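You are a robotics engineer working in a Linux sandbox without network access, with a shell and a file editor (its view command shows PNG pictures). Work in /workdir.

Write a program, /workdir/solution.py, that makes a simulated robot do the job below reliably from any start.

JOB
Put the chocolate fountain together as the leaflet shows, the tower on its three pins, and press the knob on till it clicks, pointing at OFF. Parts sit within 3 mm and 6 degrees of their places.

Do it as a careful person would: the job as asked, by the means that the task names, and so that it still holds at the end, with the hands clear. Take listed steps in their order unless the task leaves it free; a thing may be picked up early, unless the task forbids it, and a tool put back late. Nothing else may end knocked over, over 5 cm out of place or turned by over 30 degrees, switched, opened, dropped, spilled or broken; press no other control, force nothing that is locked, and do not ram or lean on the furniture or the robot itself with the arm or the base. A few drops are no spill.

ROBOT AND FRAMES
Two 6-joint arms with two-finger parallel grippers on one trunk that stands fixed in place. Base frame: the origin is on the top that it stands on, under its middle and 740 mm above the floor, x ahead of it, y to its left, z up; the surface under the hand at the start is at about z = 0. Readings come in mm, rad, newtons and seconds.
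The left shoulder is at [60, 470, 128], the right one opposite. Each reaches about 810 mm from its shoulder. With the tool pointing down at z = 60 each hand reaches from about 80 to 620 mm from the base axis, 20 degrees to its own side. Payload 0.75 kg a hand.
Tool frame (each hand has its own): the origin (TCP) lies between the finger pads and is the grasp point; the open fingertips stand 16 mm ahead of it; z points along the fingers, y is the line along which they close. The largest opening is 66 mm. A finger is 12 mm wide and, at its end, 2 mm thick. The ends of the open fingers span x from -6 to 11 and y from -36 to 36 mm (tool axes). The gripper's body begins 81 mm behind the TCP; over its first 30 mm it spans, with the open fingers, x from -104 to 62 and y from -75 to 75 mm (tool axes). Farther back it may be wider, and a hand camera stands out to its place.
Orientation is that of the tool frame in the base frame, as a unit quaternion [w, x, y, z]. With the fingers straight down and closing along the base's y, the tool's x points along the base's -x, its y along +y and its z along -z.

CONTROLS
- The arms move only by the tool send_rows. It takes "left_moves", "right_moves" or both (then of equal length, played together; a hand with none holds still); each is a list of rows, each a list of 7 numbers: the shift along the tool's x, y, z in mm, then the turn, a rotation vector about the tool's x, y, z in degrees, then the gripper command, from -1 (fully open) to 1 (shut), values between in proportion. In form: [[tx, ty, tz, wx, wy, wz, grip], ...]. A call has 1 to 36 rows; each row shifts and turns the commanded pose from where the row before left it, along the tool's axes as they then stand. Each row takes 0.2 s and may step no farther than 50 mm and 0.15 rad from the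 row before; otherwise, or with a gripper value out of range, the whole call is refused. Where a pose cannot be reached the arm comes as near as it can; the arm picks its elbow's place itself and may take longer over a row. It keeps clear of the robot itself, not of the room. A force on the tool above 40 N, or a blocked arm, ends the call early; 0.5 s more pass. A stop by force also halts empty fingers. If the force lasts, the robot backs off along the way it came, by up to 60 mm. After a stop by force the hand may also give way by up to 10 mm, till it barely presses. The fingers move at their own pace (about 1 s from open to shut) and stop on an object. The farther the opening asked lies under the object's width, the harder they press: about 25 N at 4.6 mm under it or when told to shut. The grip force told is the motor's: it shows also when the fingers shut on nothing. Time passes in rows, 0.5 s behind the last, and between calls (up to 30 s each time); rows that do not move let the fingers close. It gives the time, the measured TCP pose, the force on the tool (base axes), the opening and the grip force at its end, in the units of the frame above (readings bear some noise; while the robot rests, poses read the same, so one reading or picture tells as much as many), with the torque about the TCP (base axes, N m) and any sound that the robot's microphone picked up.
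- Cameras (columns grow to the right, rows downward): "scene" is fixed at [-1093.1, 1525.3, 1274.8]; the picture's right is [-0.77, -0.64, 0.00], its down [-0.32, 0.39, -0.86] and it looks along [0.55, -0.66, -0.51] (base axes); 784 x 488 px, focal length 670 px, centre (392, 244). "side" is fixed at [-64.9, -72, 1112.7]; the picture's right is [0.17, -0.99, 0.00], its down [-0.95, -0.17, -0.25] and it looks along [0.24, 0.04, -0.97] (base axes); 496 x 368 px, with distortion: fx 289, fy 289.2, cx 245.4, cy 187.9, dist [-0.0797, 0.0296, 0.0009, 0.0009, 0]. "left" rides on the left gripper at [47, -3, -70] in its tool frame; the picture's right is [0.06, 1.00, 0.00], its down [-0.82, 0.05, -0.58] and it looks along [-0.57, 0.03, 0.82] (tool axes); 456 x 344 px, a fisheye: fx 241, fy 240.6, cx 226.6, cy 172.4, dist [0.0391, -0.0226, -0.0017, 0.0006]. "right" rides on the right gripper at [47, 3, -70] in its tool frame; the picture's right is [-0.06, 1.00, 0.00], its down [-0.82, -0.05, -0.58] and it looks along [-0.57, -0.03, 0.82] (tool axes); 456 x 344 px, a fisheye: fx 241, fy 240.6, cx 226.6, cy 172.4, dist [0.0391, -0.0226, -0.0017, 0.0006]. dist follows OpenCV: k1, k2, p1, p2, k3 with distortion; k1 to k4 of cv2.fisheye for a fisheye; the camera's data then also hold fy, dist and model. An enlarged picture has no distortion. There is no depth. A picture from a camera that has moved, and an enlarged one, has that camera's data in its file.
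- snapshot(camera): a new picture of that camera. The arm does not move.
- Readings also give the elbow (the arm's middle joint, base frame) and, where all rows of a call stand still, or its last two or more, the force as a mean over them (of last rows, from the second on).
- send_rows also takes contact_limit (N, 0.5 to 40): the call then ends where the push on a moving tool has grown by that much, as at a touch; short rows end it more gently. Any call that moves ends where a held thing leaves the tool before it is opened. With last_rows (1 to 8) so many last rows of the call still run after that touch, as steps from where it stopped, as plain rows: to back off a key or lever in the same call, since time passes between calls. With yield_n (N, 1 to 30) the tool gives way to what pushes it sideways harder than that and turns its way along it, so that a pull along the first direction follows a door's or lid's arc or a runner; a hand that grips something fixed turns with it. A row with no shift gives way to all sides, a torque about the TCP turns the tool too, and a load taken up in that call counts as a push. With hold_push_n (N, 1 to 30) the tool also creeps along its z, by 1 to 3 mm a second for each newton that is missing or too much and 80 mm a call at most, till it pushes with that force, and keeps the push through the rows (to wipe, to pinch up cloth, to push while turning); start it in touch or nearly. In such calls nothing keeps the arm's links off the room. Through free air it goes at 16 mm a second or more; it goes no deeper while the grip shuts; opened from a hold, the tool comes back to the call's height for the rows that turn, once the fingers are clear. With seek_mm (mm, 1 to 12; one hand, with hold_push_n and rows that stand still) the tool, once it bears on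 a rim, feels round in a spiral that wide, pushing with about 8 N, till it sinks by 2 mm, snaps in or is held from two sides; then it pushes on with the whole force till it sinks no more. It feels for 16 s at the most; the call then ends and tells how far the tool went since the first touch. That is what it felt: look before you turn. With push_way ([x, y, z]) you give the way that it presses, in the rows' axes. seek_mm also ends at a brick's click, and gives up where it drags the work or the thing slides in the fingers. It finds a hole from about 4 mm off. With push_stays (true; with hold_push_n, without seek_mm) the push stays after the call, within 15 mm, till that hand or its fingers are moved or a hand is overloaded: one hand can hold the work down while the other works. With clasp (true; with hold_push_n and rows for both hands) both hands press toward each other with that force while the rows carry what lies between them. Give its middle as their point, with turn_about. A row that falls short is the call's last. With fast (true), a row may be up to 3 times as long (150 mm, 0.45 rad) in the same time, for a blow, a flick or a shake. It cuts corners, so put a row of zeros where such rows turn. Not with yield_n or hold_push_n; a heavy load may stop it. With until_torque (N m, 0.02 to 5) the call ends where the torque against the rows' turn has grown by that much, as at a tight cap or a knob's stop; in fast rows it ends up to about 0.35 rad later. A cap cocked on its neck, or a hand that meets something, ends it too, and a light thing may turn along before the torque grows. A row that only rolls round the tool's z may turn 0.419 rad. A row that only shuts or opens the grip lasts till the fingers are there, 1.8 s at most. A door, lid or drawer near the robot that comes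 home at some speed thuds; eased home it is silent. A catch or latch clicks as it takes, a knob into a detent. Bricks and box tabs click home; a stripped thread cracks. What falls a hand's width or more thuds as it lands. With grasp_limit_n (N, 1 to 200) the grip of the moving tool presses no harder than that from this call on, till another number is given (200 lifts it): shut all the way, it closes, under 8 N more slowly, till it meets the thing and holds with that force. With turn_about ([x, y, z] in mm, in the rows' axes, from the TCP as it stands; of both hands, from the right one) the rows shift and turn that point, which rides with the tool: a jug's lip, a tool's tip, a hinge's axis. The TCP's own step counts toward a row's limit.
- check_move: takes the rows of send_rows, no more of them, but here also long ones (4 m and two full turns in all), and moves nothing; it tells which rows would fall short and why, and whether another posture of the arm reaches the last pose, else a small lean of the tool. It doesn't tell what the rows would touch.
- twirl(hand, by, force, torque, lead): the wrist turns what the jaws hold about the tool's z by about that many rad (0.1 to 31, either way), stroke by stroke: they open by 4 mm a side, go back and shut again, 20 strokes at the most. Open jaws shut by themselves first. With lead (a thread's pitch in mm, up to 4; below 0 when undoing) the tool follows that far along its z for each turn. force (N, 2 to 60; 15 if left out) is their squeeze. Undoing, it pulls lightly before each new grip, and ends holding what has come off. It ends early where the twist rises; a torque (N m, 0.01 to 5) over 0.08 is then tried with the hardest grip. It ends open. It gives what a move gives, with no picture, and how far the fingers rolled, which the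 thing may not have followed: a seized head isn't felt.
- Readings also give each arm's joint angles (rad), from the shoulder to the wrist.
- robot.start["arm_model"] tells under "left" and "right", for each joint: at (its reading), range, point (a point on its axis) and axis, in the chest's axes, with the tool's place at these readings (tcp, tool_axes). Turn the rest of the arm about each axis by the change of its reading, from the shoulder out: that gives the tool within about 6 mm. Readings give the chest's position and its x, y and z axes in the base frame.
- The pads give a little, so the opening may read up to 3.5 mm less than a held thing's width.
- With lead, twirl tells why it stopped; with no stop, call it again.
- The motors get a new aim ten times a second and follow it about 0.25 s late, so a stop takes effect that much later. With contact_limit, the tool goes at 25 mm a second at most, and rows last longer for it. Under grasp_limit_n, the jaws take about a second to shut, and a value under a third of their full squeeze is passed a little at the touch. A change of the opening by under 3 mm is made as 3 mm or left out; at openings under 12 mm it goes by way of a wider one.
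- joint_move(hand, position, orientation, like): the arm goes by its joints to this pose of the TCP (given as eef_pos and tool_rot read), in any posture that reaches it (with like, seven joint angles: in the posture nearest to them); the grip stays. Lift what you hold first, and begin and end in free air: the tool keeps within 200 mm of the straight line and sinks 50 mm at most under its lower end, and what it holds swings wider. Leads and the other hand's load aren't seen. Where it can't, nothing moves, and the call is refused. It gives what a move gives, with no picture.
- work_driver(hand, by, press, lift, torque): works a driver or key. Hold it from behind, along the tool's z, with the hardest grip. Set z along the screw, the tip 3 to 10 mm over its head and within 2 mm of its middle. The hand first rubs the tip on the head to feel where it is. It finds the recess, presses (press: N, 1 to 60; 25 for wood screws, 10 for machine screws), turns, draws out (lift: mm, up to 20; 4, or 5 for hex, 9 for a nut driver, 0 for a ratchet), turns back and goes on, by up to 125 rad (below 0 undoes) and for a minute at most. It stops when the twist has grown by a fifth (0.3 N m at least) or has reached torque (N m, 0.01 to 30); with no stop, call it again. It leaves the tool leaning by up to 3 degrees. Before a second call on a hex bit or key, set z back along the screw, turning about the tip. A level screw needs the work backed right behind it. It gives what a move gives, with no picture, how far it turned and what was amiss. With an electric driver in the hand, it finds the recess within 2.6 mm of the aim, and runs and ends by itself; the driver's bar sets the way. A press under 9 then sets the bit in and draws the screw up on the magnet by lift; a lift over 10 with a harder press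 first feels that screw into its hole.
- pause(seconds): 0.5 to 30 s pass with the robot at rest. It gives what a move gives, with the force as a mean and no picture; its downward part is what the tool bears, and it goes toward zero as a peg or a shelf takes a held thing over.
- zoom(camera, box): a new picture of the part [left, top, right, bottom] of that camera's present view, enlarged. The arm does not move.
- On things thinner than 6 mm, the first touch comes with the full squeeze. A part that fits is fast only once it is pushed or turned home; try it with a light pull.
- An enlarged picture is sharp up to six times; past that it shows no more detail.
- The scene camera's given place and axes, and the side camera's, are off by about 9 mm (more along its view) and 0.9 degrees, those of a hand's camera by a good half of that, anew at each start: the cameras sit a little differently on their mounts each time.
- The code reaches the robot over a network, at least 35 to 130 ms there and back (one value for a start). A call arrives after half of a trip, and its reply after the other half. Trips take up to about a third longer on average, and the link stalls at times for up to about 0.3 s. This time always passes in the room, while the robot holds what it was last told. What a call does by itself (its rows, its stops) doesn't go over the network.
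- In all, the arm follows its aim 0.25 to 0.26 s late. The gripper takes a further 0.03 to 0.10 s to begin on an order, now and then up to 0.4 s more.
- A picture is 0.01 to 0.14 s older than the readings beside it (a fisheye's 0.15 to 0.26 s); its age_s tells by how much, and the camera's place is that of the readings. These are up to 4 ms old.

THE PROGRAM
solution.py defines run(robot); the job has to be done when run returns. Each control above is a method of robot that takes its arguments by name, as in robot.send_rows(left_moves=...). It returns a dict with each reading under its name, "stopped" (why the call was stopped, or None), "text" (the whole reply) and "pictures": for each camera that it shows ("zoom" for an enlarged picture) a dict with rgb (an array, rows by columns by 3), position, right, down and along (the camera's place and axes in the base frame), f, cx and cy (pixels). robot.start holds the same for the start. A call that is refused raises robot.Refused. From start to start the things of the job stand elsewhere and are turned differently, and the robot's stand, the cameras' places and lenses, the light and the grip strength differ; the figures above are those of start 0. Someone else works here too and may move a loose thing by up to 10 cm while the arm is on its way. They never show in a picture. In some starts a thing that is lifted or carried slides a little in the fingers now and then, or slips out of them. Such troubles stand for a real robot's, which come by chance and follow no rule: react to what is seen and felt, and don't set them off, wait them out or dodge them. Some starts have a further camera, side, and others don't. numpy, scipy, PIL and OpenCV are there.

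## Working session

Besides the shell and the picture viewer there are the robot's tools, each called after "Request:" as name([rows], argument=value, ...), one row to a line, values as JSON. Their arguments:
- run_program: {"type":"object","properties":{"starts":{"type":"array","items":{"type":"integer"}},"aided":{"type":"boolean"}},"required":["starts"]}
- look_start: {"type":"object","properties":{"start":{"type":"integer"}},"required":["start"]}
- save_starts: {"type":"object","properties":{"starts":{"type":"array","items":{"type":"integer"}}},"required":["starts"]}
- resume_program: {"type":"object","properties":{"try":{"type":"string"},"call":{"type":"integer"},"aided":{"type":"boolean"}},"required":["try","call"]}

Start 0 reads:
time_s: 0.0
left_eef_pos: [356.3, 219.6, 233.9]
left_tool_rot: [-0.004, 0.001, 1.0, 0.004]
left_ft_force: [1.0, -0.5, -0.7]
left_wrist_torque: [0.0, -0.02, 0.02]
left_finger_gap: 65.9
left_gripper_force: 0.1
left_joint angles: [0.702, 0.105, 0.0, 1.421, -0.002, 1.628, 0.7]
left_elbow: [128.8, 411.1, 419.9]
right_eef_pos: [343.3, -86.7, 232.7]
right_tool_rot: [-0.004, 0.0, 1.0, -0.005]
right_ft_force: [-0.1, 0.4, 0.8]
right_wrist_torque: [0.02, -0.03, 0.01]
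right_finger_gap: 65.9
right_gripper_force: 0.1
right_joint angles: [0.934, 0.457, 0.0, 0.908, 0.0, 1.792, 0.932]
right_elbow: [170.1, -321.0, 371.0]
chest position: [-0.2, -0.1, 128.0]
chest axes: [[1.0, -0.0002, 0.0], [0.0002, 1.0, 0.0], [0.0, 0.0, 1.0]]
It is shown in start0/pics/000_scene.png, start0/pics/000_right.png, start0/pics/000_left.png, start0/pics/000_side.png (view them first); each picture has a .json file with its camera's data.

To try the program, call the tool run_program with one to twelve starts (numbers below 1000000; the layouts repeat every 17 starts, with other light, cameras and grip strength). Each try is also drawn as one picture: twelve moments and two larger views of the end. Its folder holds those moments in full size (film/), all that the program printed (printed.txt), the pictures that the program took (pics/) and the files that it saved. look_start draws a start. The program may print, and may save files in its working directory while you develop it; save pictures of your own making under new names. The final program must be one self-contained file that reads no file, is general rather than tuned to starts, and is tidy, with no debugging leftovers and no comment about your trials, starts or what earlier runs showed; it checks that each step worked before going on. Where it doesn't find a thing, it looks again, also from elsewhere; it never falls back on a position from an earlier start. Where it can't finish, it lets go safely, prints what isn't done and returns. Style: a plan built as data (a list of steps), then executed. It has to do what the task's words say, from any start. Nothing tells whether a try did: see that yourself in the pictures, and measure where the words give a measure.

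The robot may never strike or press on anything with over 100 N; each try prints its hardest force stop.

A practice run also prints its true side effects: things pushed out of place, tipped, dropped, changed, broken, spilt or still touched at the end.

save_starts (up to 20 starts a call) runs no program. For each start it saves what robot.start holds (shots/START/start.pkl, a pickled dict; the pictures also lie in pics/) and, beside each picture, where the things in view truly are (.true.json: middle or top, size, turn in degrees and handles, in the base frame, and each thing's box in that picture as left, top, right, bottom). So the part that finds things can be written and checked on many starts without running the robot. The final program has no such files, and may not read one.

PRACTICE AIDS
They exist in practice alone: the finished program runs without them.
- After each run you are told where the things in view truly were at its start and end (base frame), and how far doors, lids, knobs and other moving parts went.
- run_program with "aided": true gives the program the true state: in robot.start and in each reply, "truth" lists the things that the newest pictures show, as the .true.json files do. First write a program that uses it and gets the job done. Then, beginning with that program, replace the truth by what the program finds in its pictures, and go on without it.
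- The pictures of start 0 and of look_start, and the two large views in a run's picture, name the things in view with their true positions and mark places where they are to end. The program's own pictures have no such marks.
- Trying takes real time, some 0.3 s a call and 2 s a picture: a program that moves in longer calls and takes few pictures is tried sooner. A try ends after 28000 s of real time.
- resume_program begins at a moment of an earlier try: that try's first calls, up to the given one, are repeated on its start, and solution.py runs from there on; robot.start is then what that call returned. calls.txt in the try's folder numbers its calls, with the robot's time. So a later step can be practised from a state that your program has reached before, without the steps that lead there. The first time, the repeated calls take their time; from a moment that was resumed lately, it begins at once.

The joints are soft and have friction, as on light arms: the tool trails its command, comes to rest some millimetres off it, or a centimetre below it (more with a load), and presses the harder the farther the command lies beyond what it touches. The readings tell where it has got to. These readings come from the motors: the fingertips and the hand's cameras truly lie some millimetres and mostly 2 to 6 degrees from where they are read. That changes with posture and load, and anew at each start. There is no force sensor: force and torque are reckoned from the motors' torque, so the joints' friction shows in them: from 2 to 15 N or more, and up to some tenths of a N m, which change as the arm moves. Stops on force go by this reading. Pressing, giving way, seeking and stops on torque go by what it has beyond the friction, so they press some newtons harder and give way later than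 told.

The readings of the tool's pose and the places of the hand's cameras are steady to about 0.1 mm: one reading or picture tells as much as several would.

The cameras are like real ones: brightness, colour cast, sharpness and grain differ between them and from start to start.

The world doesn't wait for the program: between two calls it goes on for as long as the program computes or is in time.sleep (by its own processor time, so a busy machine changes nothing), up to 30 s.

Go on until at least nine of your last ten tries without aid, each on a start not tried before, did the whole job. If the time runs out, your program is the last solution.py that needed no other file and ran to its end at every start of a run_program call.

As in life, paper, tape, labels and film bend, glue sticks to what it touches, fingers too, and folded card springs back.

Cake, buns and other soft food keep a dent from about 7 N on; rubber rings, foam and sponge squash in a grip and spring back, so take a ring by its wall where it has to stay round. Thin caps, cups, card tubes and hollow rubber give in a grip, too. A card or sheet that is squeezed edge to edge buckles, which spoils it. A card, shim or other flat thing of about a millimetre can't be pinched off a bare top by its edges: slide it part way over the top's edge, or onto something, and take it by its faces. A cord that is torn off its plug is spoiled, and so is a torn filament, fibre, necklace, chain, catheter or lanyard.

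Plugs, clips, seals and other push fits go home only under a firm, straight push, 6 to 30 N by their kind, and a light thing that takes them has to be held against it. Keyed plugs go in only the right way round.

```bash
cd /workdir; ls -laR . | head -50; cat start0/pics/*.json; nproc; free -g; python3 -c "import cv2, numpy, scipy; print(cv2.__version__, numpy.__version__, scipy.__version__)"
```

```text
.:
total 16
drwxr-xr-x  4 agent agent 4096 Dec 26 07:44 .
drwxr-xr-x 22 root  root  4096 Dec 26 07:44 ..
drwxr-xr-x  2 agent agent 4096 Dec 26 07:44 pics
drwxr-xr-x  3 agent agent 4096 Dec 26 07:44 start0

./pics:
total 8
drwxr-xr-x 2 agent agent 4096 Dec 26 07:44 .
drwxr-xr-x 4 agent agent 4096 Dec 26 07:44 ..

./start0:
total 12
drwxr-xr-x 3 agent agent 4096 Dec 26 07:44 .
drwxr-xr-x 4 agent agent 4096 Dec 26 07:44 ..
drwxr-xr-x 2 agent agent 4096 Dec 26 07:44 pics

./start0/pics:
total 1236
drwxr-xr-x 2 agent agent   4096 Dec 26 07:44 .
drwxr-xr-x 3 agent agent   4096 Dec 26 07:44 ..
-rw-r--r-- 1 agent agent    271 Jan  1  1970 000_left.json
-rw-r--r-- 1 agent agent 240120 Jan  1  1970 000_left.png
-rw-r--r-- 1 agent agent    273 Jan  1  1970 000_right.json
-rw-r--r-- 1 agent agent 203134 Jan  1  1970 000_right.png
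-rw-r--r-- 1 agent agent    198 Jan  1  1970 000_scene.json
-rw-r--r-- 1 agent agent 545150 Jan  1  1970 000_scene.png
-rw-r--r-- 1 agent agent    274 Jan  1  1970 000_side.json
-rw-r--r-- 1 agent agent 244264 Jan  1  1970 000_side.png
{"position": [309.9, 215.6, 304.5], "right": [-0.0572, 0.9984, 0.0095], "down": [0.8218, 0.0417, 0.5683], "along": [0.567, 0.0403, -0.8227], "f": 241.0, "cx": 226.6, "cy": 172.4, "fy": 240.6, "dist": [0.0391, -0.0226, -0.0017, 0.0006], "model": "fisheye", "age_s": 0.186}{"position": [296.6, -84.5, 302.8], "right": [0.0605, 0.9981, -0.0118], "down": [0.8218, -0.0431, 0.5682], "along": [0.5665, -0.044, -0.8228], "f": 241.0, "cx": 226.6, "cy": 172.4, "fy": 240.6, "dist": [0.0391, -0.0226, -0.0017, 0.0006], "model": "fisheye", "age_s": 0.212}{"position": [-1093.1, 1525.3, 1274.8], "right": [-0.7689, -0.6393, 0.0], "down": [-0.3241, 0.3898, -0.862], "along": [0.5511, -0.6628, -0.5069], "f": 670.4, "cx": 392.0, "cy": 244.0, "age_s": 0.12}{"position": [-64.9, -72.0, 1112.7], "right": [0.1716, -0.9852, 0.0], "down": [-0.9545, -0.1663, -0.2474], "along": [0.2437, 0.0425, -0.9689], "f": 289.0, "cx": 245.4, "cy": 187.9, "fy": 289.2, "dist": [-0.0797, 0.0296, 0.0009, 0.0009, 0], "model": "radial", "age_s": 0.107}2
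               total        used        free      shared  buff/cache   available
Mem:               3           0           3           0           0           3
Swap:              0           0           0
4.12.0 2.3.5 1.16.1
```

View /workdir/start0/pics/000_scene.png

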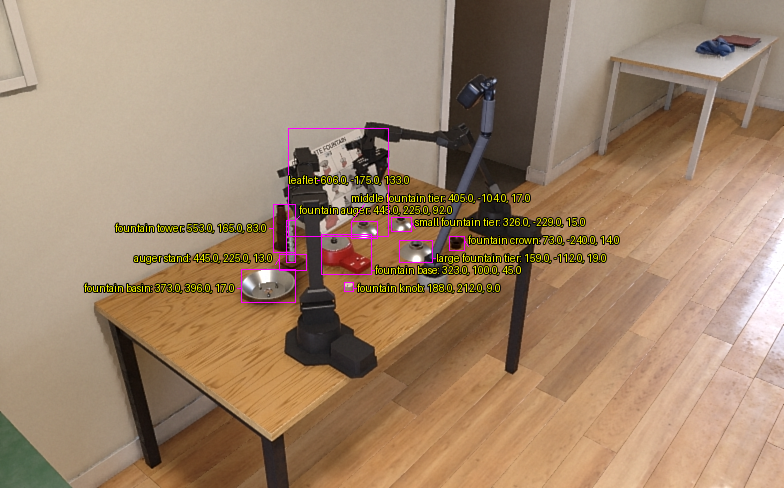

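View /workdir/start0/pics/000_right.png

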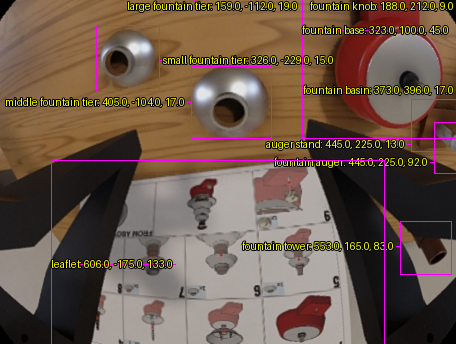

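View /workdir/start0/pics/000_left.png

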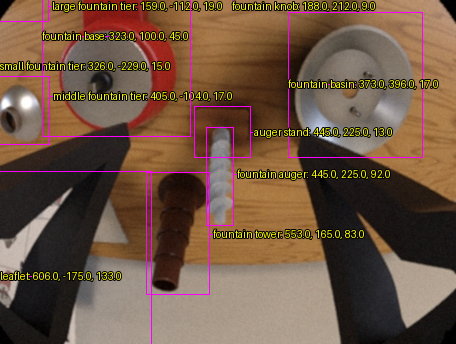

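View /workdir/start0/pics/000_side.png

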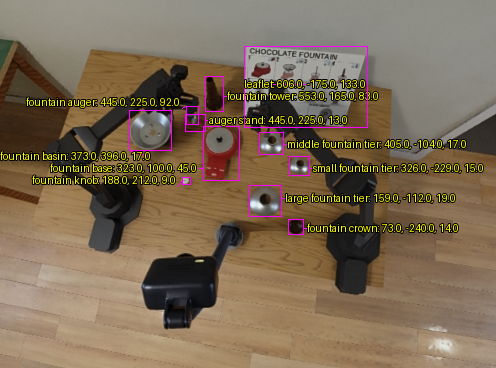

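Request:
save_starts(starts=[0,1,2,3,4,5,6,7,8,9,10,11,12,13,14,15,16])

```text
shots/0: start.pkl, pics/000_scene.true.json, pics/000_right.true.json, pics/000_left.true.json, pics/000_side.true.json
shots/1: start.pkl, pics/000_scene.true.json, pics/000_right.true.json, pics/000_left.true.json, pics/000_side.true.json
shots/2: start.pkl, pics/000_scene.true.json, pics/000_right.true.json, pics/000_left.true.json, pics/000_side.true.json
shots/3: start.pkl, pics/000_scene.true.json, pics/000_right.true.json, pics/000_left.true.json, pics/000_side.true.json
shots/4: start.pkl, pics/000_scene.true.json, pics/000_right.true.json, pics/000_left.true.json, pics/000_side.true.json
shots/5: start.pkl, pics/000_scene.true.json, pics/000_right.true.json, pics/000_left.true.json, pics/000_side.true.json
shots/6: start.pkl, pics/000_scene.true.json, pics/000_right.true.json, pics/000_left.true.json, pics/000_side.true.json
shots/7: start.pkl, pics/000_scene.true.json, pics/000_right.true.json, pics/000_left.true.json, pics/000_side.true.json
shots/8: start.pkl, pics/000_scene.true.json, pics/000_right.true.json, pics/000_left.true.json, pics/000_side.true.json
shots/9: start.pkl, pics/000_scene.true.json, pics/000_right.true.json, pics/000_left.true.json, pics/000_side.true.json
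shots/10: start.pkl, pics/000_scene.true.json, pics/000_right.true.json, pics/000_left.true.json, pics/000_side.true.json
shots/11: start.pkl, pics/000_scene.true.json, pics/000_right.true.json, pics/000_left.true.json, pics/000_side.true.json
shots/12: start.pkl, pics/000_scene.true.json, pics/000_right.true.json, pics/000_left.true.json, pics/000_side.true.json
shots/13: start.pkl, pics/000_scene.true.json, pics/000_right.true.json, pics/000_left.true.json, pics/000_side.true.json
shots/14: start.pkl, pics/000_scene.true.json, pics/000_right.true.json, pics/000_left.true.json, pics/000_side.true.json
shots/15: start.pkl, pics/000_scene.true.json, pics/000_right.true.json, pics/000_left.true.json, pics/000_side.true.json
shots/16: start.pkl, pics/000_scene.true.json, pics/000_right.true.json, pics/000_left.true.json, pics/000_side.true.json
```

```bash
cd /workdir; ls shots/0 shots/0/pics; cat shots/0/pics/000_side.true.json; python3 -c "
import pickle
d=pickle.load(open('shots/0/start.pkl','rb'))
for k,v in d.items():
    if k=='pictures':
        for c,p in v.items():
            print(c,{a:(b if a!='rgb' else b.shape) for a,b in p.items()})
    else: print(k,v)
"
```

```text
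shots/0:
pics
start.pkl

shots/0/pics:
000_left.json
000_left.png
000_left.true.json
000_right.json
000_right.png
000_right.true.json
000_scene.json
000_scene.png
000_scene.true.json
000_side.json
000_side.png
000_side.true.json
{"time_s": 0.0, "things": [{"name": "fountain basin", "centre": [373.0, 396.0, 17.0], "size": [172.0, 172.0, 34.0], "yaw": -70.0, "tilt": 0, "foot_top_z": [0.0, 34.0], "box": [129, 110, 171, 150]}, {"name": "fountain auger", "centre": [445.0, 225.0, 92.0], "size": [22.0, 22.0, 160.0], "yaw": -90.0, "tilt": 0, "foot_top_z": [12.0, 172.0], "box": [186, 106, 198, 124]}, {"name": "fountain tower", "centre": [553.0, 165.0, 83.0], "size": [80.0, 80.0, 166.0], "yaw": 122.0, "tilt": 0, "foot_top_z": [0.0, 166.0], "box": [205, 76, 223, 111]}, {"name": "large fountain tier", "centre": [159.0, -112.0, 19.0], "size": [124.0, 124.0, 38.0], "yaw": -93.0, "tilt": 0, "foot_top_z": [0.0, 38.0], "box": [249, 185, 281, 216]}, {"name": "middle fountain tier", "centre": [405.0, -104.0, 17.0], "size": [100.0, 100.0, 34.0], "yaw": -99.0, "tilt": 0, "foot_top_z": [0.0, 34.0], "box": [259, 132, 283, 154]}, {"name": "small fountain tier", "centre": [326.0, -229.0, 15.0], "size": [78.0, 78.0, 30.0], "yaw": 85.0, "tilt": 0, "foot_top_z": [0.0, 30.0], "box": [289, 156, 309, 175]}, {"name": "fountain crown", "centre": [73.0, -240.0, 14.0], "size": [58.0, 58.0, 28.0], "yaw": -112.0, "tilt": 0, "foot_top_z": [0.0, 28.0], "box": [288, 219, 303, 234]}, {"name": "fountain knob", "centre": [188.0, 212.0, 9.0], "size": [29.0, 29.0, 17.0], "yaw": -153.0, "tilt": 0, "foot_top_z": [0.0, 17.0], "box": [182, 177, 190, 184]}, {"name": "fountain base", "centre": [323.0, 100.0, 45.0], "size": [144.0, 218.0, 90.0], "yaw": -90.0, "tilt": 0, "foot_top_z": [0.0, 90.0], "box": [203, 126, 239, 180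]}, {"name": "auger stand", "centre": [445.0, 225.0, 13.0], "size": [70.0, 70.0, 25.0], "yaw": -90.0, "tilt": 0, "foot_top_z": [0.0, 25.0], "box": [185, 114, 205, 131]}, {"name": "leaflet", "centre": [606.0, -175.0, 133.0], "size": [420.0, 193.0, 265.0], "yaw": -86.0, "tilt": 0, "foot_top_z": [0.0, 265.0], "box": [244, 46, 367, 127]}]}stopped None
text time_s: 0.0
left_eef_pos: [356.3, 219.6, 233.9]
left_tool_rot: [-0.004, 0.001, 1.0, 0.004]
left_ft_force: [1.0, -0.5, -0.7]
left_wrist_torque: [0.0, -0.02, 0.02]
left_finger_gap: 65.9
left_gripper_force: 0.1
left_joint angles: [0.702, 0.105, 0.0, 1.421, -0.002, 1.628, 0.7]
left_elbow: [128.8, 411.1, 419.9]
right_eef_pos: [343.3, -86.7, 232.7]
right_tool_rot: [-0.004, 0.0, 1.0, -0.005]
right_ft_force: [-0.1, 0.4, 0.8]
right_wrist_torque: [0.02, -0.03, 0.01]
right_finger_gap: 65.9
right_gripper_force: 0.1
right_joint angles: [0.934, 0.457, 0.0, 0.908, 0.0, 1.792, 0.932]
right_elbow: [170.1, -321.0, 371.0]
chest position: [-0.2, -0.1, 128.0]
chest axes: [[1.0, -0.0002, 0.0], [0.0002, 1.0, 0.0], [0.0, 0.0, 1.0]]
time_s 0.0
left_eef_pos [356.3, 219.6, 233.9]
left_tool_rot [-0.004, 0.001, 1.0, 0.004]
left_ft_force [1.0, -0.5, -0.7]
left_wrist_torque [0.0, -0.02, 0.02]
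left_finger_gap 65.9
left_gripper_force 0.1
left_joint angles [0.702, 0.105, 0.0, 1.421, -0.002, 1.628, 0.7]
left_elbow [128.8, 411.1, 419.9]
right_eef_pos [343.3, -86.7, 232.7]
right_tool_rot [-0.004, 0.0, 1.0, -0.005]
right_ft_force [-0.1, 0.4, 0.8]
right_wrist_torque [0.02, -0.03, 0.01]
right_finger_gap 65.9
right_gripper_force 0.1
right_joint angles [0.934, 0.457, 0.0, 0.908, 0.0, 1.792, 0.932]
right_elbow [170.1, -321.0, 371.0]
chest position [-0.2, -0.1, 128.0]
chest axes [[1.0, -0.0002, 0.0], [0.0002, 1.0, 0.0], [0.0, 0.0, 1.0]]
scene {'position': array([-1093.1,  1525.3,  1274.8]), 'right': array([-0.7689, -0.6393,  0.    ]), 'down': array([-0.3241,  0.3898, -0.862 ]), 'along': array([ 0.5511, -0.6628, -0.5069]), 'f': 670.4, 'cx': 392.0, 'cy': 244.0, 'age_s': 0.12, 'rgb': (488, 784, 3)}
right {'position': array([296.6, -84.5, 302.8]), 'right': array([ 0.0605,  0.9981, -0.0118]), 'down': array([ 0.8218, -0.0431,  0.5682]), 'along': array([ 0.5665, -0.044 , -0.8228]), 'f': 241.0, 'cx': 226.6, 'cy': 172.4, 'fy': 240.6, 'dist': array([ 0.0391, -0.0226, -0.0017,  0.0006]), 'model': 'fisheye', 'age_s': 0.212, 'rgb': (344, 456, 3)}
left {'position': array([309.9, 215.6, 304.5]), 'right': array([-0.0572,  0.9984,  0.0095]), 'down': array([0.8218, 0.0417, 0.5683]), 'along': array([ 0.567 ,  0.0403, -0.8227]), 'f': 241.0, 'cx': 226.6, 'cy': 172.4, 'fy': 240.6, 'dist': array([ 0.0391, -0.0226, -0.0017,  0.0006]), 'model': 'fisheye', 'age_s': 0.186, 'rgb': (344, 456, 3)}
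side {'position': array([ -64.9,  -72. , 1112.7]), 'right': array([ 0.1716, -0.9852,  0.    ]), 'down': array([-0.9545, -0.1663, -0.2474]), 'along': array([ 0.2437,  0.0425, -0.9689]), 'f': 289.0, 'cx': 245.4, 'cy': 187.9, 'fy': 289.2, 'dist': array([-0.0797,  0.0296,  0.0009,  0.0009,  0.    ]), 'model': 'radial', 'age_s': 0.107, 'rgb': (368, 496, 3)}
arm_model {'left': {'at': [0.70197, 0.10472, 0.0, 1.42105, -0.00105, 1.62874, 0.69988], 'range': [[-3.05433, 3.05433], [-1.81514, 1.22173], [0.0, 0.0], [0.03491, 3.10669], [-3.05433, 3.05433], [-1.8326, 2.19911], [-3.05433, 3.05433]], 'point': [[60.0, 470.0, -48.0], [60.0, 470.0, 0.0], [60.0, 470.0, 0.0], [129.2, 411.5, 292.2], [281.7, 282.5, 301.2], [358.0, 218.0, 305.6], [357.0, 218.9, 200.9]], 'axis': [[0.0, 0.0, -1.0], [0.6458, 0.7635, 0.0], [0.0, 0.0, 0.0], [0.6458, 0.7635, 0.0], [-0.7628, 0.6451, -0.0449], [0.6457, 0.7636, 0.0011], [0.0092, -0.0092, 0.9999]], 'slides': [False, False, False, False, False, False, False], 'tcp': [356.2, 219.8, 105.9], 'tool_axes': [[-1.0, 0.0012, 0.0084], [0.0013, 1.0, 0.0092], [-0.0084, 0.0092, -0.9999]]}, 'right': {'at': [0.93393, 0.45693, 0.0, 0.90722, 0.0007, 1.7921, 0.93253], 'range': [[-3.05433, 3.05433], [-1.81514, 1.22173], [0.0, 0.0], [0.03491, 3.10669], [-3.05433, 3.05433], [-1.8326, 2.19911], [-3.05433, 3.05433]], 'point': [[60.0, -470.0, -48.0], [60.0, -470.0, 0.0], [60.0, -470.0, 0.0], [170.5, -320.6, 243.0], [286.9, -163.3, 284.0], [345.1, -84.6, 304.5], [344.1, -85.8, 199.8]], 'axis': [[0.0, 0.0, 1.0], [-0.804, 0.5947, 0.0], [0.0, 0.0, 0.0], [-0.804, 0.5947, 0.0], [0.582, 0.7869, 0.2052], [-0.804, 0.5946, 0.0007], [-0.0092, -0.0113, -0.9999]], 'slides': [False, False, False, False, False, False, False], 'tcp': [343.3, -86.8, 104.8], 'tool_axes': [[-1.0, -0.0007, 0.0085],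 [-0.0008, 0.9999, -0.0113], [-0.0085, -0.0113, -0.9999]]}}
```

```bash
cd /workdir; python3 -c "
import pickle,json,glob
for s in range(17):
    d=pickle.load(open(f'shots/{s}/start.pkl','rb'))
    print('==',s,[k for k in d if isinstance(d[k],dict) and 'rgb' in d[k]], d['left_eef_pos'],d['right_eef_pos'], d['chest position'], d['scene']['position'], d['side']['position'] if 'side' in d else None, d['arm_model']['left']['point'][1])
    T={}
    for f in glob.glob(f'shots/{s}/pics/*.true.json'):
        for t in json.load(open(f))['things']:
            T[t['name']]=t
    for n in sorted(T): print('   ',n,T[n]['centre'],T[n]['size'],T[n]['yaw'],T[n]['tilt'], {k:v for k,v in T[n].items() if k not in ('name','centre','size','yaw','tilt','foot_top_z','box')})
"
```

```text
Traceback (most recent call last):
  File "<string>", line 5, in <module>
    print('==',s,[k for k in d if isinstance(d[k],dict) and 'rgb' in d[k]], d['left_eef_pos'],d['right_eef_pos'], d['chest position'], d['scene']['position'], d['side']['position'] if 'side' in d else None, d['arm_model']['left']['point'][1])
                                                                                                                                       ~^^^^^^^^^
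KeyError: 'scene'
```

```bash
cd /workdir; python3 -c "
import pickle,json,glob
for s in range(17):
    d=pickle.load(open(f'shots/{s}/start.pkl','rb'))
    P=d['pictures']
    print('==',s,list(P), d['left_eef_pos'],d['right_eef_pos'], d['chest position'], P['scene']['position'], P['side']['position'] if 'side' in P else None, d['arm_model']['left']['point'][1])
    T={}
    for f in glob.glob(f'shots/{s}/pics/*.true.json'):
        for t in json.load(open(f))['things']:
            T[t['name']]=t
    for n in sorted(T): print('   ',n,T[n]['centre'],T[n]['size'],T[n]['yaw'],T[n]['tilt'], {k:v for k,v in T[n].items() if k not in ('name','centre','size','yaw','tilt','foot_top_z','box')})
"
```

```text
== 0 ['scene', 'right', 'left', 'side'] [356.3, 219.6, 233.9] [343.3, -86.7, 232.7] [-0.2, -0.1, 128.0] [-1093.1  1525.3  1274.8] [ -64.9  -72.  1112.7] [60.0, 470.0, 0.0]
    auger stand [445.0, 225.0, 13.0] [70.0, 70.0, 25.0] -90.0 0 {}
    fountain auger [445.0, 225.0, 92.0] [22.0, 22.0, 160.0] -90.0 0 {}
    fountain base [323.0, 100.0, 45.0] [144.0, 218.0, 90.0] -90.0 0 {}
    fountain basin [373.0, 396.0, 17.0] [172.0, 172.0, 34.0] -70.0 0 {}
    fountain crown [73.0, -240.0, 14.0] [58.0, 58.0, 28.0] -112.0 0 {}
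    fountain knob [188.0, 212.0, 9.0] [29.0, 29.0, 17.0] -153.0 0 {}
    fountain tower [553.0, 165.0, 83.0] [80.0, 80.0, 166.0] 122.0 0 {}
    large fountain tier [159.0, -112.0, 19.0] [124.0, 124.0, 38.0] -93.0 0 {}
    leaflet [606.0, -175.0, 133.0] [420.0, 193.0, 265.0] -86.0 0 {}
    middle fountain tier [405.0, -104.0, 17.0] [100.0, 100.0, 34.0] -99.0 0 {}
    small fountain tier [326.0, -229.0, 15.0] [78.0, 78.0, 30.0] 85.0 0 {}
== 1 ['scene', 'right', 'left', 'side'] [321.3, 343.4, 298.9] [289.8, -1.7, 231.3] [-0.1, -0.1, 128.0] [ 406.5 -967.4 1401.3] [ -90.8  -12.8 1373.3] [60.0, 470.0, 0.0]
    auger stand [395.0, 275.0, 13.0] [70.0, 70.0, 25.0] -90.0 0 {}
    fountain auger [395.0, 275.0, 92.0] [22.0, 22.0, 160.0] -90.0 0 {}
    fountain base [273.0, 150.0, 45.0] [144.0, 218.0, 90.0] -90.0 0 {}
    fountain basin [305.0, 447.0, 17.0] [172.0, 172.0, 34.0] 149.0 0 {}
    fountain crown [381.0, -180.0, 14.0] [58.0, 58.0, 28.0] 70.0 0 {}
    fountain knob [66.0, 162.0, 9.0] [29.0, 29.0, 17.0] -27.0 0 {}
    fountain tower [531.0, 248.0, 83.0] [80.0, 80.0, 166.0] -102.0 0 {}
    large fountain tier [174.0, -37.0, 19.0] [124.0, 124.0, 38.0] 173.0 0 {}
    leaflet [558.0, -95.0, 133.0] [420.0, 193.0, 265.0] -92.0 0 {}
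    middle fountain tier [327.0, -35.0, 17.0] [100.0, 100.0, 34.0] -108.0 0 {}
    small fountain tier [96.0, -179.0, 15.0] [78.0, 78.0, 30.0] -150.0 0 {}
== 2 ['scene', 'right', 'left', 'side'] [296.6, 343.3, 358.7] [396.2, -470.6, 204.7] [-0.0, 0.1, 128.1] [  16.7 -456.9  988.4] [-189.6   38.5 1423.8] [60.0, 470.0, 0.0]
    auger stand [553.0, 274.0, 13.0] [70.0, 70.0, 25.0] -115.0 0 {}
    fountain auger [553.0, 274.0, 92.0] [22.0, 22.0, 160.0] -115.0 0 {}
    fountain base [373.0, 150.0, 45.0] [144.0, 218.0, 90.0] -90.0 0 {}
    fountain basin [280.0, 441.0, 17.0] [172.0, 172.0, 34.0] 172.0 0 {}
    fountain crown [452.0, -204.0, 14.0] [58.0, 58.0, 28.0] 49.0 0 {}
    fountain knob [186.0, 228.0, 9.0] [29.0, 29.0, 17.0] -91.0 0 {}
    fountain tower [459.0, 413.0, 83.0] [80.0, 80.0, 166.0] 47.0 0 {}
    large fountain tier [313.0, -31.0, 19.0] [124.0, 124.0, 38.0] -77.0 0 {}
    leaflet [658.0, -216.0, 133.0] [420.0, 193.0, 265.0] -86.0 0 {}
    middle fountain tier [569.0, 140.0, 17.0] [100.0, 100.0, 34.0] 106.0 0 {}
    small fountain tier [460.0, -11.0, 15.0] [78.0, 78.0, 30.0] 57.0 0 {}
== 3 ['scene', 'right', 'left', 'side'] [333.4, 253.3, 279.6] [396.8, -470.7, 274.9] [-0.2, 0.1, 128.0] [-522.2  780.9  916.2] [ -60.1   33.9 1099.8] [60.0, 470.0, 0.0]
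    auger stand [356.0, 250.0, 13.0] [70.0, 70.0, 25.0] -70.0 0 {}
    fountain auger [356.0, 250.0, 92.0] [22.0, 22.0, 160.0] -70.0 0 {}
    fountain base [223.0, 100.0, 45.0] [144.0, 218.0, 90.0] -90.0 0 {}
    fountain basin [191.0, 312.0, 17.0] [172.0, 172.0, 34.0] 172.0 0 {}
    fountain crown [116.0, -331.0, 14.0] [58.0, 58.0, 28.0] 98.0 0 {}
    fountain knob [47.0, 212.0, 9.0] [29.0, 29.0, 17.0] 50.0 0 {}
    fountain tower [448.0, 374.0, 83.0] [80.0, 80.0, 166.0] 73.0 0 {}
    large fountain tier [144.0, -57.0, 19.0] [124.0, 124.0, 38.0] 173.0 0 {}
    leaflet [514.0, -267.0, 133.0] [420.0, 193.0, 265.0] -87.0 0 {}
    middle fountain tier [289.0, -104.0, 17.0] [100.0, 100.0, 34.0] -77.0 0 {}
    small fountain tier [-6.0, -144.0, 15.0] [78.0, 78.0, 30.0] 162.0 0 {}
== 4 ['scene', 'right', 'left', 'side'] [312.5, 279.3, 330.5] [288.8, -25.2, 231.7] [0.0, 0.2, 127.8] [ 563.3 -566.9  754.7] [-134.1 -727.1  968.7] [60.0, 470.0, 0.0]
    auger stand [577.0, 204.0, 13.0] [70.0, 70.0, 25.0] -92.0 0 {}
    fountain auger [577.0, 204.0, 92.0] [22.0, 22.0, 160.0] -92.0 0 {}
    fountain base [373.0, 150.0, 45.0] [144.0, 218.0, 90.0] -90.0 0 {}
    fountain basin [282.0, 432.0, 17.0] [172.0, 172.0, 34.0] -32.0 0 {}
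    fountain crown [492.0, -183.0, 14.0] [58.0, 58.0, 28.0] -151.0 0 {}
    fountain knob [579.0, 322.0, 9.0] [29.0, 29.0, 17.0] 177.0 0 {}
    fountain tower [674.0, 424.0, 83.0] [80.0, 80.0, 166.0] -24.0 0 {}
    large fountain tier [305.0, -65.0, 19.0] [124.0, 124.0, 38.0] -7.0 0 {}
    leaflet [662.0, -108.0, 133.0] [420.0, 193.0, 265.0] -87.0 0 {}
    middle fountain tier [456.0, -13.0, 17.0] [100.0, 100.0, 34.0] 86.0 0 {}
    small fountain tier [343.0, -207.0, 15.0] [78.0, 78.0, 30.0] 37.0 0 {}
== 5 ['scene', 'right', 'left', 'side'] [403.9, 375.3, 234.4] [289.4, -14.1, 232.0] [-0.1, 0.1, 128.0] [-469.2 -712.8 1499.4] [ -62.9 -123.  1443.2] [60.0, 470.0, 0.0]
    auger stand [520.0, 287.0, 13.0] [70.0, 70.0, 25.0] -75.0 0 {}
    fountain auger [520.0, 287.0, 92.0] [22.0, 22.0, 160.0] -75.0 0 {}
    fountain base [373.0, 150.0, 45.0] [144.0, 218.0, 90.0] -90.0 0 {}
    fountain basin [263.0, 433.0, 17.0] [172.0, 172.0, 34.0] -55.0 0 {}
    fountain crown [417.0, -172.0, 14.0] [58.0, 58.0, 28.0] -37.0 0 {}
    fountain knob [193.0, 195.0, 9.0] [29.0, 29.0, 17.0] -65.0 0 {}
    fountain tower [485.0, 465.0, 83.0] [80.0, 80.0, 166.0] -117.0 0 {}
    large fountain tier [291.0, -9.0, 19.0] [124.0, 124.0, 38.0] -83.0 0 {}
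    leaflet [655.0, -208.0, 133.0] [420.0, 193.0, 265.0] -97.0 0 {}
    middle fountain tier [437.0, -29.0, 17.0] [100.0, 100.0, 34.0] -96.0 0 {}
    small fountain tier [250.0, -164.0, 15.0] [78.0, 78.0, 30.0] -123.0 0 {}
== 6 ['scene', 'right', 'left', 'side'] [303.7, 288.5, 319.1] [289.5, -17.6, 231.4] [-0.0, 0.1, 128.0] [ 195.5 -464.6  912.4] [ 466.6  294.7 1471.4] [60.0, 470.0, 0.0]
    auger stand [557.0, 157.0, 13.0] [70.0, 70.0, 25.0] -53.0 0 {}
    fountain auger [557.0, 157.0, 92.0] [22.0, 22.0, 160.0] -53.0 0 {}
    fountain base [373.0, 150.0, 45.0] [144.0, 218.0, 90.0] -90.0 0 {}
    fountain basin [287.0, 464.0, 17.0] [172.0, 172.0, 34.0] 5.0 0 {}
    fountain crown [401.0, -239.0, 14.0] [58.0, 58.0, 28.0] 54.0 0 {}
    fountain knob [196.0, 254.0, 9.0] [29.0, 29.0, 17.0] -53.0 0 {}
    fountain tower [606.0, 478.0, 83.0] [80.0, 80.0, 166.0] 3.0 0 {}
    large fountain tier [362.0, -16.0, 19.0] [124.0, 124.0, 38.0] -8.0 0 {}
    leaflet [669.0, -150.0, 133.0] [420.0, 193.0, 265.0] -90.0 0 {}
    middle fountain tier [499.0, -98.0, 17.0] [100.0, 100.0, 34.0] -89.0 0 {}
    small fountain tier [229.0, -178.0, 15.0] [78.0, 78.0, 30.0] -9.0 0 {}
== 7 ['scene', 'right', 'left', 'side'] [341.8, 312.2, 235.5] [351.6, -47.4, 235.1] [0.1, 0.0, 128.1] [ 123.8 -408.8  913. ] [ 546.2  372.6 1390.7] [60.0, 470.0, 0.0]
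    auger stand [557.0, 247.0, 13.0] [70.0, 70.0, 25.0] -76.0 0 {}
    fountain auger [557.0, 247.0, 92.0] [22.0, 22.0, 160.0] -76.0 0 {}
    fountain base [373.0, 150.0, 45.0] [144.0, 218.0, 90.0] -90.0 0 {}
    fountain basin [259.0, 402.0, 17.0] [172.0, 172.0, 34.0] 9.0 0 {}
    fountain crown [447.0, -257.0, 14.0] [58.0, 58.0, 28.0] 2.0 0 {}
    fountain knob [161.0, 219.0, 9.0] [29.0, 29.0, 17.0] 3.0 0 {}
    fountain tower [539.0, 370.0, 83.0] [80.0, 80.0, 166.0] -85.0 0 {}
    large fountain tier [237.0, -37.0, 19.0] [124.0, 124.0, 38.0] 141.0 0 {}
    leaflet [636.0, -62.0, 133.0] [420.0, 193.0, 265.0] -91.0 0 {}
    middle fountain tier [440.0, -71.0, 17.0] [100.0, 100.0, 34.0] 82.0 0 {}
    small fountain tier [336.0, -231.0, 15.0] [78.0, 78.0, 30.0] 155.0 0 {}
== 8 ['scene', 'right', 'left', 'side'] [337.4, 109.4, 233.1] [319.9, -152.1, 233.8] [0.0, 0.0, 128.0] [514.9 655.8 739.2] [-205.9 -759.5 1021.5] [60.0, 470.0, 0.0]
    auger stand [454.0, 179.0, 13.0] [70.0, 70.0, 25.0] -90.0 0 {}
    fountain auger [454.0, 179.0, 92.0] [22.0, 22.0, 160.0] -90.0 0 {}
    fountain base [323.0, 0.0, 45.0] [144.0, 218.0, 90.0] -90.0 0 {}
    fountain basin [297.0, 272.0, 17.0] [172.0, 172.0, 34.0] -6.0 0 {}
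    fountain crown [451.0, -333.0, 14.0] [58.0, 58.0, 28.0] -25.0 0 {}
    fountain knob [108.0, 145.0, 9.0] [29.0, 29.0, 17.0] -96.0 0 {}
    fountain tower [584.0, 180.0, 83.0] [80.0, 80.0, 166.0] -122.0 0 {}
    large fountain tier [246.0, -159.0, 19.0] [124.0, 124.0, 38.0] -12.0 0 {}
    leaflet [622.0, -271.0, 133.0] [420.0, 193.0, 265.0] -94.0 0 {}
    middle fountain tier [395.0, -212.0, 17.0] [100.0, 100.0, 34.0] -98.0 0 {}
    small fountain tier [136.0, -335.0, 15.0] [78.0, 78.0, 30.0] 138.0 0 {}
== 9 ['scene', 'right', 'left', 'side'] [268.0, 231.8, 322.3] [290.1, -9.3, 231.2] [-0.0, -0.0, 127.9] [-440.5 -817.8 1328.4] [ 559.1  306.1 1068.6] [60.0, 470.0, 0.0]
    auger stand [479.0, 297.0, 13.0] [70.0, 70.0, 25.0] -91.0 0 {}
    fountain auger [479.0, 297.0, 92.0] [22.0, 22.0, 160.0] -91.0 0 {}
    fountain base [373.0, 150.0, 45.0] [144.0, 218.0, 90.0] -90.0 0 {}
    fountain basin [277.0, 436.0, 17.0] [172.0, 172.0, 34.0] -90.0 0 {}
    fountain crown [494.0, -153.0, 14.0] [58.0, 58.0, 28.0] 164.0 0 {}
    fountain knob [176.0, 237.0, 9.0] [29.0, 29.0, 17.0] 101.0 0 {}
    fountain tower [617.0, 357.0, 83.0] [80.0, 80.0, 166.0] -11.0 0 {}
    large fountain tier [160.0, -4.0, 19.0] [124.0, 124.0, 38.0] 15.0 0 {}
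    leaflet [673.0, -138.0, 133.0] [420.0, 193.0, 265.0] -93.0 0 {}
    middle fountain tier [459.0, -1.0, 17.0] [100.0, 100.0, 34.0] 11.0 0 {}
    small fountain tier [321.0, -219.0, 15.0] [78.0, 78.0, 30.0] 133.0 0 {}
== 10 ['scene', 'right', 'left', 'side'] [298.5, 294.0, 341.2] [396.0, -470.0, 204.6] [0.0, 0.1, 128.0] [-107.9 -521.8  868.3] [ -15.1   91.  1093.5] [60.0, 470.0, 0.0]
    auger stand [427.0, 292.0, 13.0] [70.0, 70.0, 25.0] -80.0 0 {}
    fountain auger [427.0, 292.0, 92.0] [22.0, 22.0, 160.0] -80.0 0 {}
    fountain base [273.0, 150.0, 45.0] [144.0, 218.0, 90.0] -90.0 0 {}
    fountain basin [253.0, 362.0, 17.0] [172.0, 172.0, 34.0] -90.0 0 {}
    fountain crown [286.0, -219.0, 14.0] [58.0, 58.0, 28.0] 146.0 0 {}
    fountain knob [124.0, 320.0, 9.0] [29.0, 29.0, 17.0] 69.0 0 {}
    fountain tower [426.0, 461.0, 83.0] [80.0, 80.0, 166.0] -135.0 0 {}
    large fountain tier [173.0, -22.0, 19.0] [124.0, 124.0, 38.0] 25.0 0 {}
    leaflet [572.0, -200.0, 133.0] [420.0, 193.0, 265.0] -87.0 0 {}
    middle fountain tier [478.0, 127.0, 17.0] [100.0, 100.0, 34.0] -11.0 0 {}
    small fountain tier [152.0, -226.0, 15.0] [78.0, 78.0, 30.0] -14.0 0 {}
== 11 ['scene', 'right', 'left', 'side'] [364.5, 365.5, 302.9] [395.7, -469.7, 204.7] [0.1, 0.1, 128.1] [ -21.5 -457.1  945.9] [ 625.6  261.6 1460.1] [60.0, 470.0, 0.0]
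    auger stand [575.0, 174.0, 13.0] [70.0, 70.0, 25.0] -65.0 0 {}
    fountain auger [575.0, 174.0, 92.0] [22.0, 22.0, 160.0] -65.0 0 {}
    fountain base [373.0, 150.0, 45.0] [144.0, 218.0, 90.0] -90.0 0 {}
    fountain basin [353.0, 436.0, 17.0] [172.0, 172.0, 34.0] 93.0 0 {}
    fountain crown [472.0, -125.0, 14.0] [58.0, 58.0, 28.0] -167.0 0 {}
    fountain knob [213.0, 264.0, 9.0] [29.0, 29.0, 17.0] -136.0 0 {}
    fountain tower [531.0, 444.0, 83.0] [80.0, 80.0, 166.0] 22.0 0 {}
    large fountain tier [298.0, -44.0, 19.0] [124.0, 124.0, 38.0] -84.0 0 {}
    leaflet [632.0, -205.0, 133.0] [420.0, 193.0, 265.0] -87.0 0 {}
    middle fountain tier [440.0, -4.0, 17.0] [100.0, 100.0, 34.0] -169.0 0 {}
    small fountain tier [267.0, -209.0, 15.0] [78.0, 78.0, 30.0] -152.0 0 {}
== 12 ['scene', 'right', 'left', 'side'] [384.8, 294.1, 234.5] [290.2, -6.0, 231.4] [0.1, 0.1, 127.9] [ 177.  -589.9  735.9] [ 574.9  287.2 1438. ] [60.0, 470.0, 0.0]
    auger stand [579.0, 237.0, 13.0] [70.0, 70.0, 25.0] -79.0 0 {}
    fountain auger [579.0, 237.0, 92.0] [22.0, 22.0, 160.0] -79.0 0 {}
    fountain base [373.0, 150.0, 45.0] [144.0, 218.0, 90.0] -90.0 0 {}
    fountain basin [342.0, 450.0, 17.0] [172.0, 172.0, 34.0] -80.0 0 {}
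    fountain crown [346.0, -213.0, 14.0] [58.0, 58.0, 28.0] 162.0 0 {}
    fountain knob [174.0, 216.0, 9.0] [29.0, 29.0, 17.0] -64.0 0 {}
    fountain tower [612.0, 362.0, 83.0] [80.0, 80.0, 166.0] 176.0 0 {}
    large fountain tier [239.0, -43.0, 19.0] [124.0, 124.0, 38.0] -104.0 0 {}
    leaflet [651.0, -145.0, 133.0] [420.0, 193.0, 265.0] -89.0 0 {}
    middle fountain tier [434.0, -86.0, 17.0] [100.0, 100.0, 34.0] -75.0 0 {}
    small fountain tier [229.0, -203.0, 15.0] [78.0, 78.0, 30.0] -80.0 0 {}
== 13 ['scene', 'right', 'left', 'side'] [326.1, 376.7, 288.8] [395.6, -470.1, 204.3] [-0.0, -0.1, 128.0] [  -2.7 -550.2  903.1] [ -72.2 -239.1 1428.4] [60.0, 470.0, 0.0]
    auger stand [503.0, 306.0, 13.0] [70.0, 70.0, 25.0] -82.0 0 {}
    fountain auger [503.0, 306.0, 92.0] [22.0, 22.0, 160.0] -82.0 0 {}
    fountain base [373.0, 150.0, 45.0] [144.0, 218.0, 90.0] -90.0 0 {}
    fountain basin [322.0, 412.0, 17.0] [172.0, 172.0, 34.0] 57.0 0 {}
    fountain crown [449.0, -160.0, 14.0] [58.0, 58.0, 28.0] -20.0 0 {}
    fountain knob [251.0, 256.0, 9.0] [29.0, 29.0, 17.0] -21.0 0 {}
    fountain tower [508.0, 455.0, 83.0] [80.0, 80.0, 166.0] 17.0 0 {}
    large fountain tier [183.0, -22.0, 19.0] [124.0, 124.0, 38.0] 12.0 0 {}
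    leaflet [645.0, -181.0, 133.0] [420.0, 193.0, 265.0] -79.0 0 {}
    middle fountain tier [571.0, 171.0, 17.0] [100.0, 100.0, 34.0] -72.0 0 {}
    small fountain tier [304.0, -206.0, 15.0] [78.0, 78.0, 30.0] 24.0 0 {}
== 14 ['scene', 'right', 'left', 'side'] [385.7, 313.7, 264.3] [289.2, -23.0, 231.8] [0.1, 0.1, 127.8] [ -53.9 -348.4  952. ] [ 488.7  225.8 1160.9] [60.0, 470.0, 0.0]
    auger stand [547.0, 203.0, 13.0] [70.0, 70.0, 25.0] -72.0 0 {}
    fountain auger [547.0, 203.0, 92.0] [22.0, 22.0, 160.0] -72.0 0 {}
    fountain base [373.0, 150.0, 45.0] [144.0, 218.0, 90.0] -90.0 0 {}
    fountain basin [361.0, 516.0, 17.0] [172.0, 172.0, 34.0] -109.0 0 {}
    fountain crown [474.0, -211.0, 14.0] [58.0, 58.0, 28.0] 14.0 0 {}
    fountain knob [231.0, 180.0, 9.0] [29.0, 29.0, 17.0] -179.0 0 {}
    fountain tower [379.0, 312.0, 83.0] [80.0, 80.0, 166.0] -9.0 0 {}
    large fountain tier [130.0, 76.0, 19.0] [124.0, 124.0, 38.0] -92.0 0 {}
    leaflet [665.0, -156.0, 133.0] [420.0, 193.0, 265.0] -91.0 0 {}
    middle fountain tier [470.0, -84.0, 17.0] [100.0, 100.0, 34.0] 83.0 0 {}
    small fountain tier [191.0, -173.0, 15.0] [78.0, 78.0, 30.0] 48.0 0 {}
== 15 ['scene', 'right', 'left', 'side'] [289.9, 356.5, 300.5] [395.9, -470.1, 204.5] [0.1, 0.1, 127.9] [  68.1 -555.5  938.1] [ -71.3 -222.6 1447.6] [60.0, 470.0, 0.0]
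    auger stand [550.0, 201.0, 13.0] [70.0, 70.0, 25.0] -66.0 0 {}
    fountain auger [550.0, 201.0, 92.0] [22.0, 22.0, 160.0] -66.0 0 {}
    fountain base [373.0, 150.0, 45.0] [144.0, 218.0, 90.0] -90.0 0 {}
    fountain basin [305.0, 457.0, 17.0] [172.0, 172.0, 34.0] 81.0 0 {}
    fountain crown [133.0, -137.0, 14.0] [58.0, 58.0, 28.0] -124.0 0 {}
    fountain knob [488.0, -12.0, 9.0] [29.0, 29.0, 17.0] 145.0 0 {}
    fountain tower [604.0, 335.0, 83.0] [80.0, 80.0, 166.0] -130.0 0 {}
    large fountain tier [360.0, -8.0, 19.0] [124.0, 124.0, 38.0] -98.0 0 {}
    leaflet [682.0, -178.0, 133.0] [420.0, 193.0, 265.0] -90.0 0 {}
    middle fountain tier [210.0, -14.0, 17.0] [100.0, 100.0, 34.0] 176.0 0 {}
    small fountain tier [345.0, -183.0, 15.0] [78.0, 78.0, 30.0] -71.0 0 {}
== 16 ['scene', 'right', 'left', 'side'] [336.3, 249.9, 279.3] [289.3, -17.9, 232.5] [0.0, 0.0, 127.9] [  -11.  -1147.6  1198.2] [ 677.9  123.  1078.5] [60.0, 470.0, 0.0]
    auger stand [506.0, 282.0, 13.0] [70.0, 70.0, 25.0] -96.0 0 {}
    fountain auger [506.0, 282.0, 92.0] [22.0, 22.0, 160.0] -96.0 0 {}
    fountain base [373.0, 150.0, 45.0] [144.0, 218.0, 90.0] -90.0 0 {}
    fountain basin [321.0, 444.0, 17.0] [172.0, 172.0, 34.0] 50.0 0 {}
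    fountain crown [431.0, -144.0, 14.0] [58.0, 58.0, 28.0] -134.0 0 {}
    fountain knob [117.0, 192.0, 9.0] [29.0, 29.0, 17.0] -132.0 0 {}
    fountain tower [657.0, 294.0, 83.0] [80.0, 80.0, 166.0] -160.0 0 {}
    large fountain tier [286.0, -42.0, 19.0] [124.0, 124.0, 38.0] -120.0 0 {}
    leaflet [664.0, -132.0, 133.0] [420.0, 193.0, 265.0] -85.0 0 {}
    middle fountain tier [468.0, -10.0, 17.0] [100.0, 100.0, 34.0] -69.0 0 {}
    small fountain tier [276.0, -209.0, 15.0] [78.0, 78.0, 30.0] 34.0 0 {}
```

```bash
cd /workdir; mkdir -p v; python3 -c "
import pickle,cv2,numpy as np
ims=[]
for s in range(17):
    d=pickle.load(open(f'shots/{s}/start.pkl','rb'))
    P=d['pictures']
    print(s,{k:(v['rgb'].shape,v['f']) for k,v in P.items()})
    a=cv2.resize(P['scene']['rgb'],(784,488))
    b=P['side']['rgb']; b=cv2.resize(b,(int(b.shape[1]*488/b.shape[0]),488)); b=cv2.resize(b,(658,488))
    im=np.hstack([a,b]); cv2.putText(im,str(s),(10,30),0,1,(255,0,0),2)
    ims.append(im)
for i in range(0,17,3):
    cv2.imwrite(f'v/o{i//3}.png',np.vstack(ims[i:i+3])[:,:,::-1])
"
```

```text
0 {'scene': ((488, 784, 3), 670.4), 'right': ((344, 456, 3), 241.0), 'left': ((344, 456, 3), 241.0), 'side': ((368, 496, 3), 289.0)}
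1 {'scene': ((488, 784, 3), 670.4), 'right': ((344, 456, 3), 241.0), 'left': ((344, 456, 3), 241.0), 'side': ((368, 496, 3), 455.8)}
2 {'scene': ((488, 784, 3), 649.2), 'right': ((344, 456, 3), 241.0), 'left': ((344, 456, 3), 241.0), 'side': ((368, 496, 3), 455.8)}
3 {'scene': ((488, 784, 3), 670.4), 'right': ((344, 456, 3), 241.0), 'left': ((344, 456, 3), 241.0), 'side': ((368, 496, 3), 389.1)}
4 {'scene': ((488, 784, 3), 497.4), 'right': ((344, 456, 3), 241.0), 'left': ((344, 456, 3), 241.0), 'side': ((368, 496, 3), 455.8)}
5 {'scene': ((488, 784, 3), 670.4), 'right': ((344, 456, 3), 241.0), 'left': ((344, 456, 3), 241.0), 'side': ((368, 496, 3), 455.8)}
6 {'scene': ((488, 784, 3), 478.3), 'right': ((344, 456, 3), 241.0), 'left': ((344, 456, 3), 241.0), 'side': ((368, 496, 3), 417.5)}
7 {'scene': ((488, 784, 3), 498.6), 'right': ((344, 456, 3), 241.0), 'left': ((344, 456, 3), 241.0), 'side': ((368, 496, 3), 455.8)}
8 {'scene': ((488, 784, 3), 558.2), 'right': ((344, 456, 3), 241.0), 'left': ((344, 456, 3), 241.0), 'side': ((368, 496, 3), 443.8)}
9 {'scene': ((488, 784, 3), 670.4), 'right': ((344, 456, 3), 241.0), 'left': ((344, 456, 3), 241.0), 'side': ((368, 496, 3), 352.8)}
10 {'scene': ((488, 784, 3), 594.6), 'right': ((344, 456, 3), 241.0), 'left': ((344, 456, 3), 241.0), 'side': ((368, 496, 3), 329.6)}
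11 {'scene': ((488, 784, 3), 541.0), 'right': ((344, 456, 3), 241.0), 'left': ((344, 456, 3), 241.0), 'side': ((368, 496, 3), 455.8)}
12 {'scene': ((488, 784, 3), 510.1), 'right': ((344, 456, 3), 241.0), 'left': ((344, 456, 3), 241.0), 'side': ((368, 496, 3), 436.6)}
13 {'scene': ((488, 784, 3), 532.8), 'right': ((344, 456, 3), 241.0), 'left': ((344, 456, 3), 241.0), 'side': ((368, 496, 3), 455.8)}
14 {'scene': ((488, 784, 3), 642.4), 'right': ((344, 456, 3), 241.0), 'left': ((344, 456, 3), 241.0), 'side': ((368, 496, 3), 370.3)}
15 {'scene': ((488, 784, 3), 593.7), 'right': ((344, 456, 3), 241.0), 'left': ((344, 456, 3), 241.0), 'side': ((368, 496, 3), 397.7)}
16 {'scene': ((488, 784, 3), 670.4), 'right': ((344, 456, 3), 241.0), 'left': ((344, 456, 3), 241.0), 'side': ((368, 496, 3), 392.1)}
```

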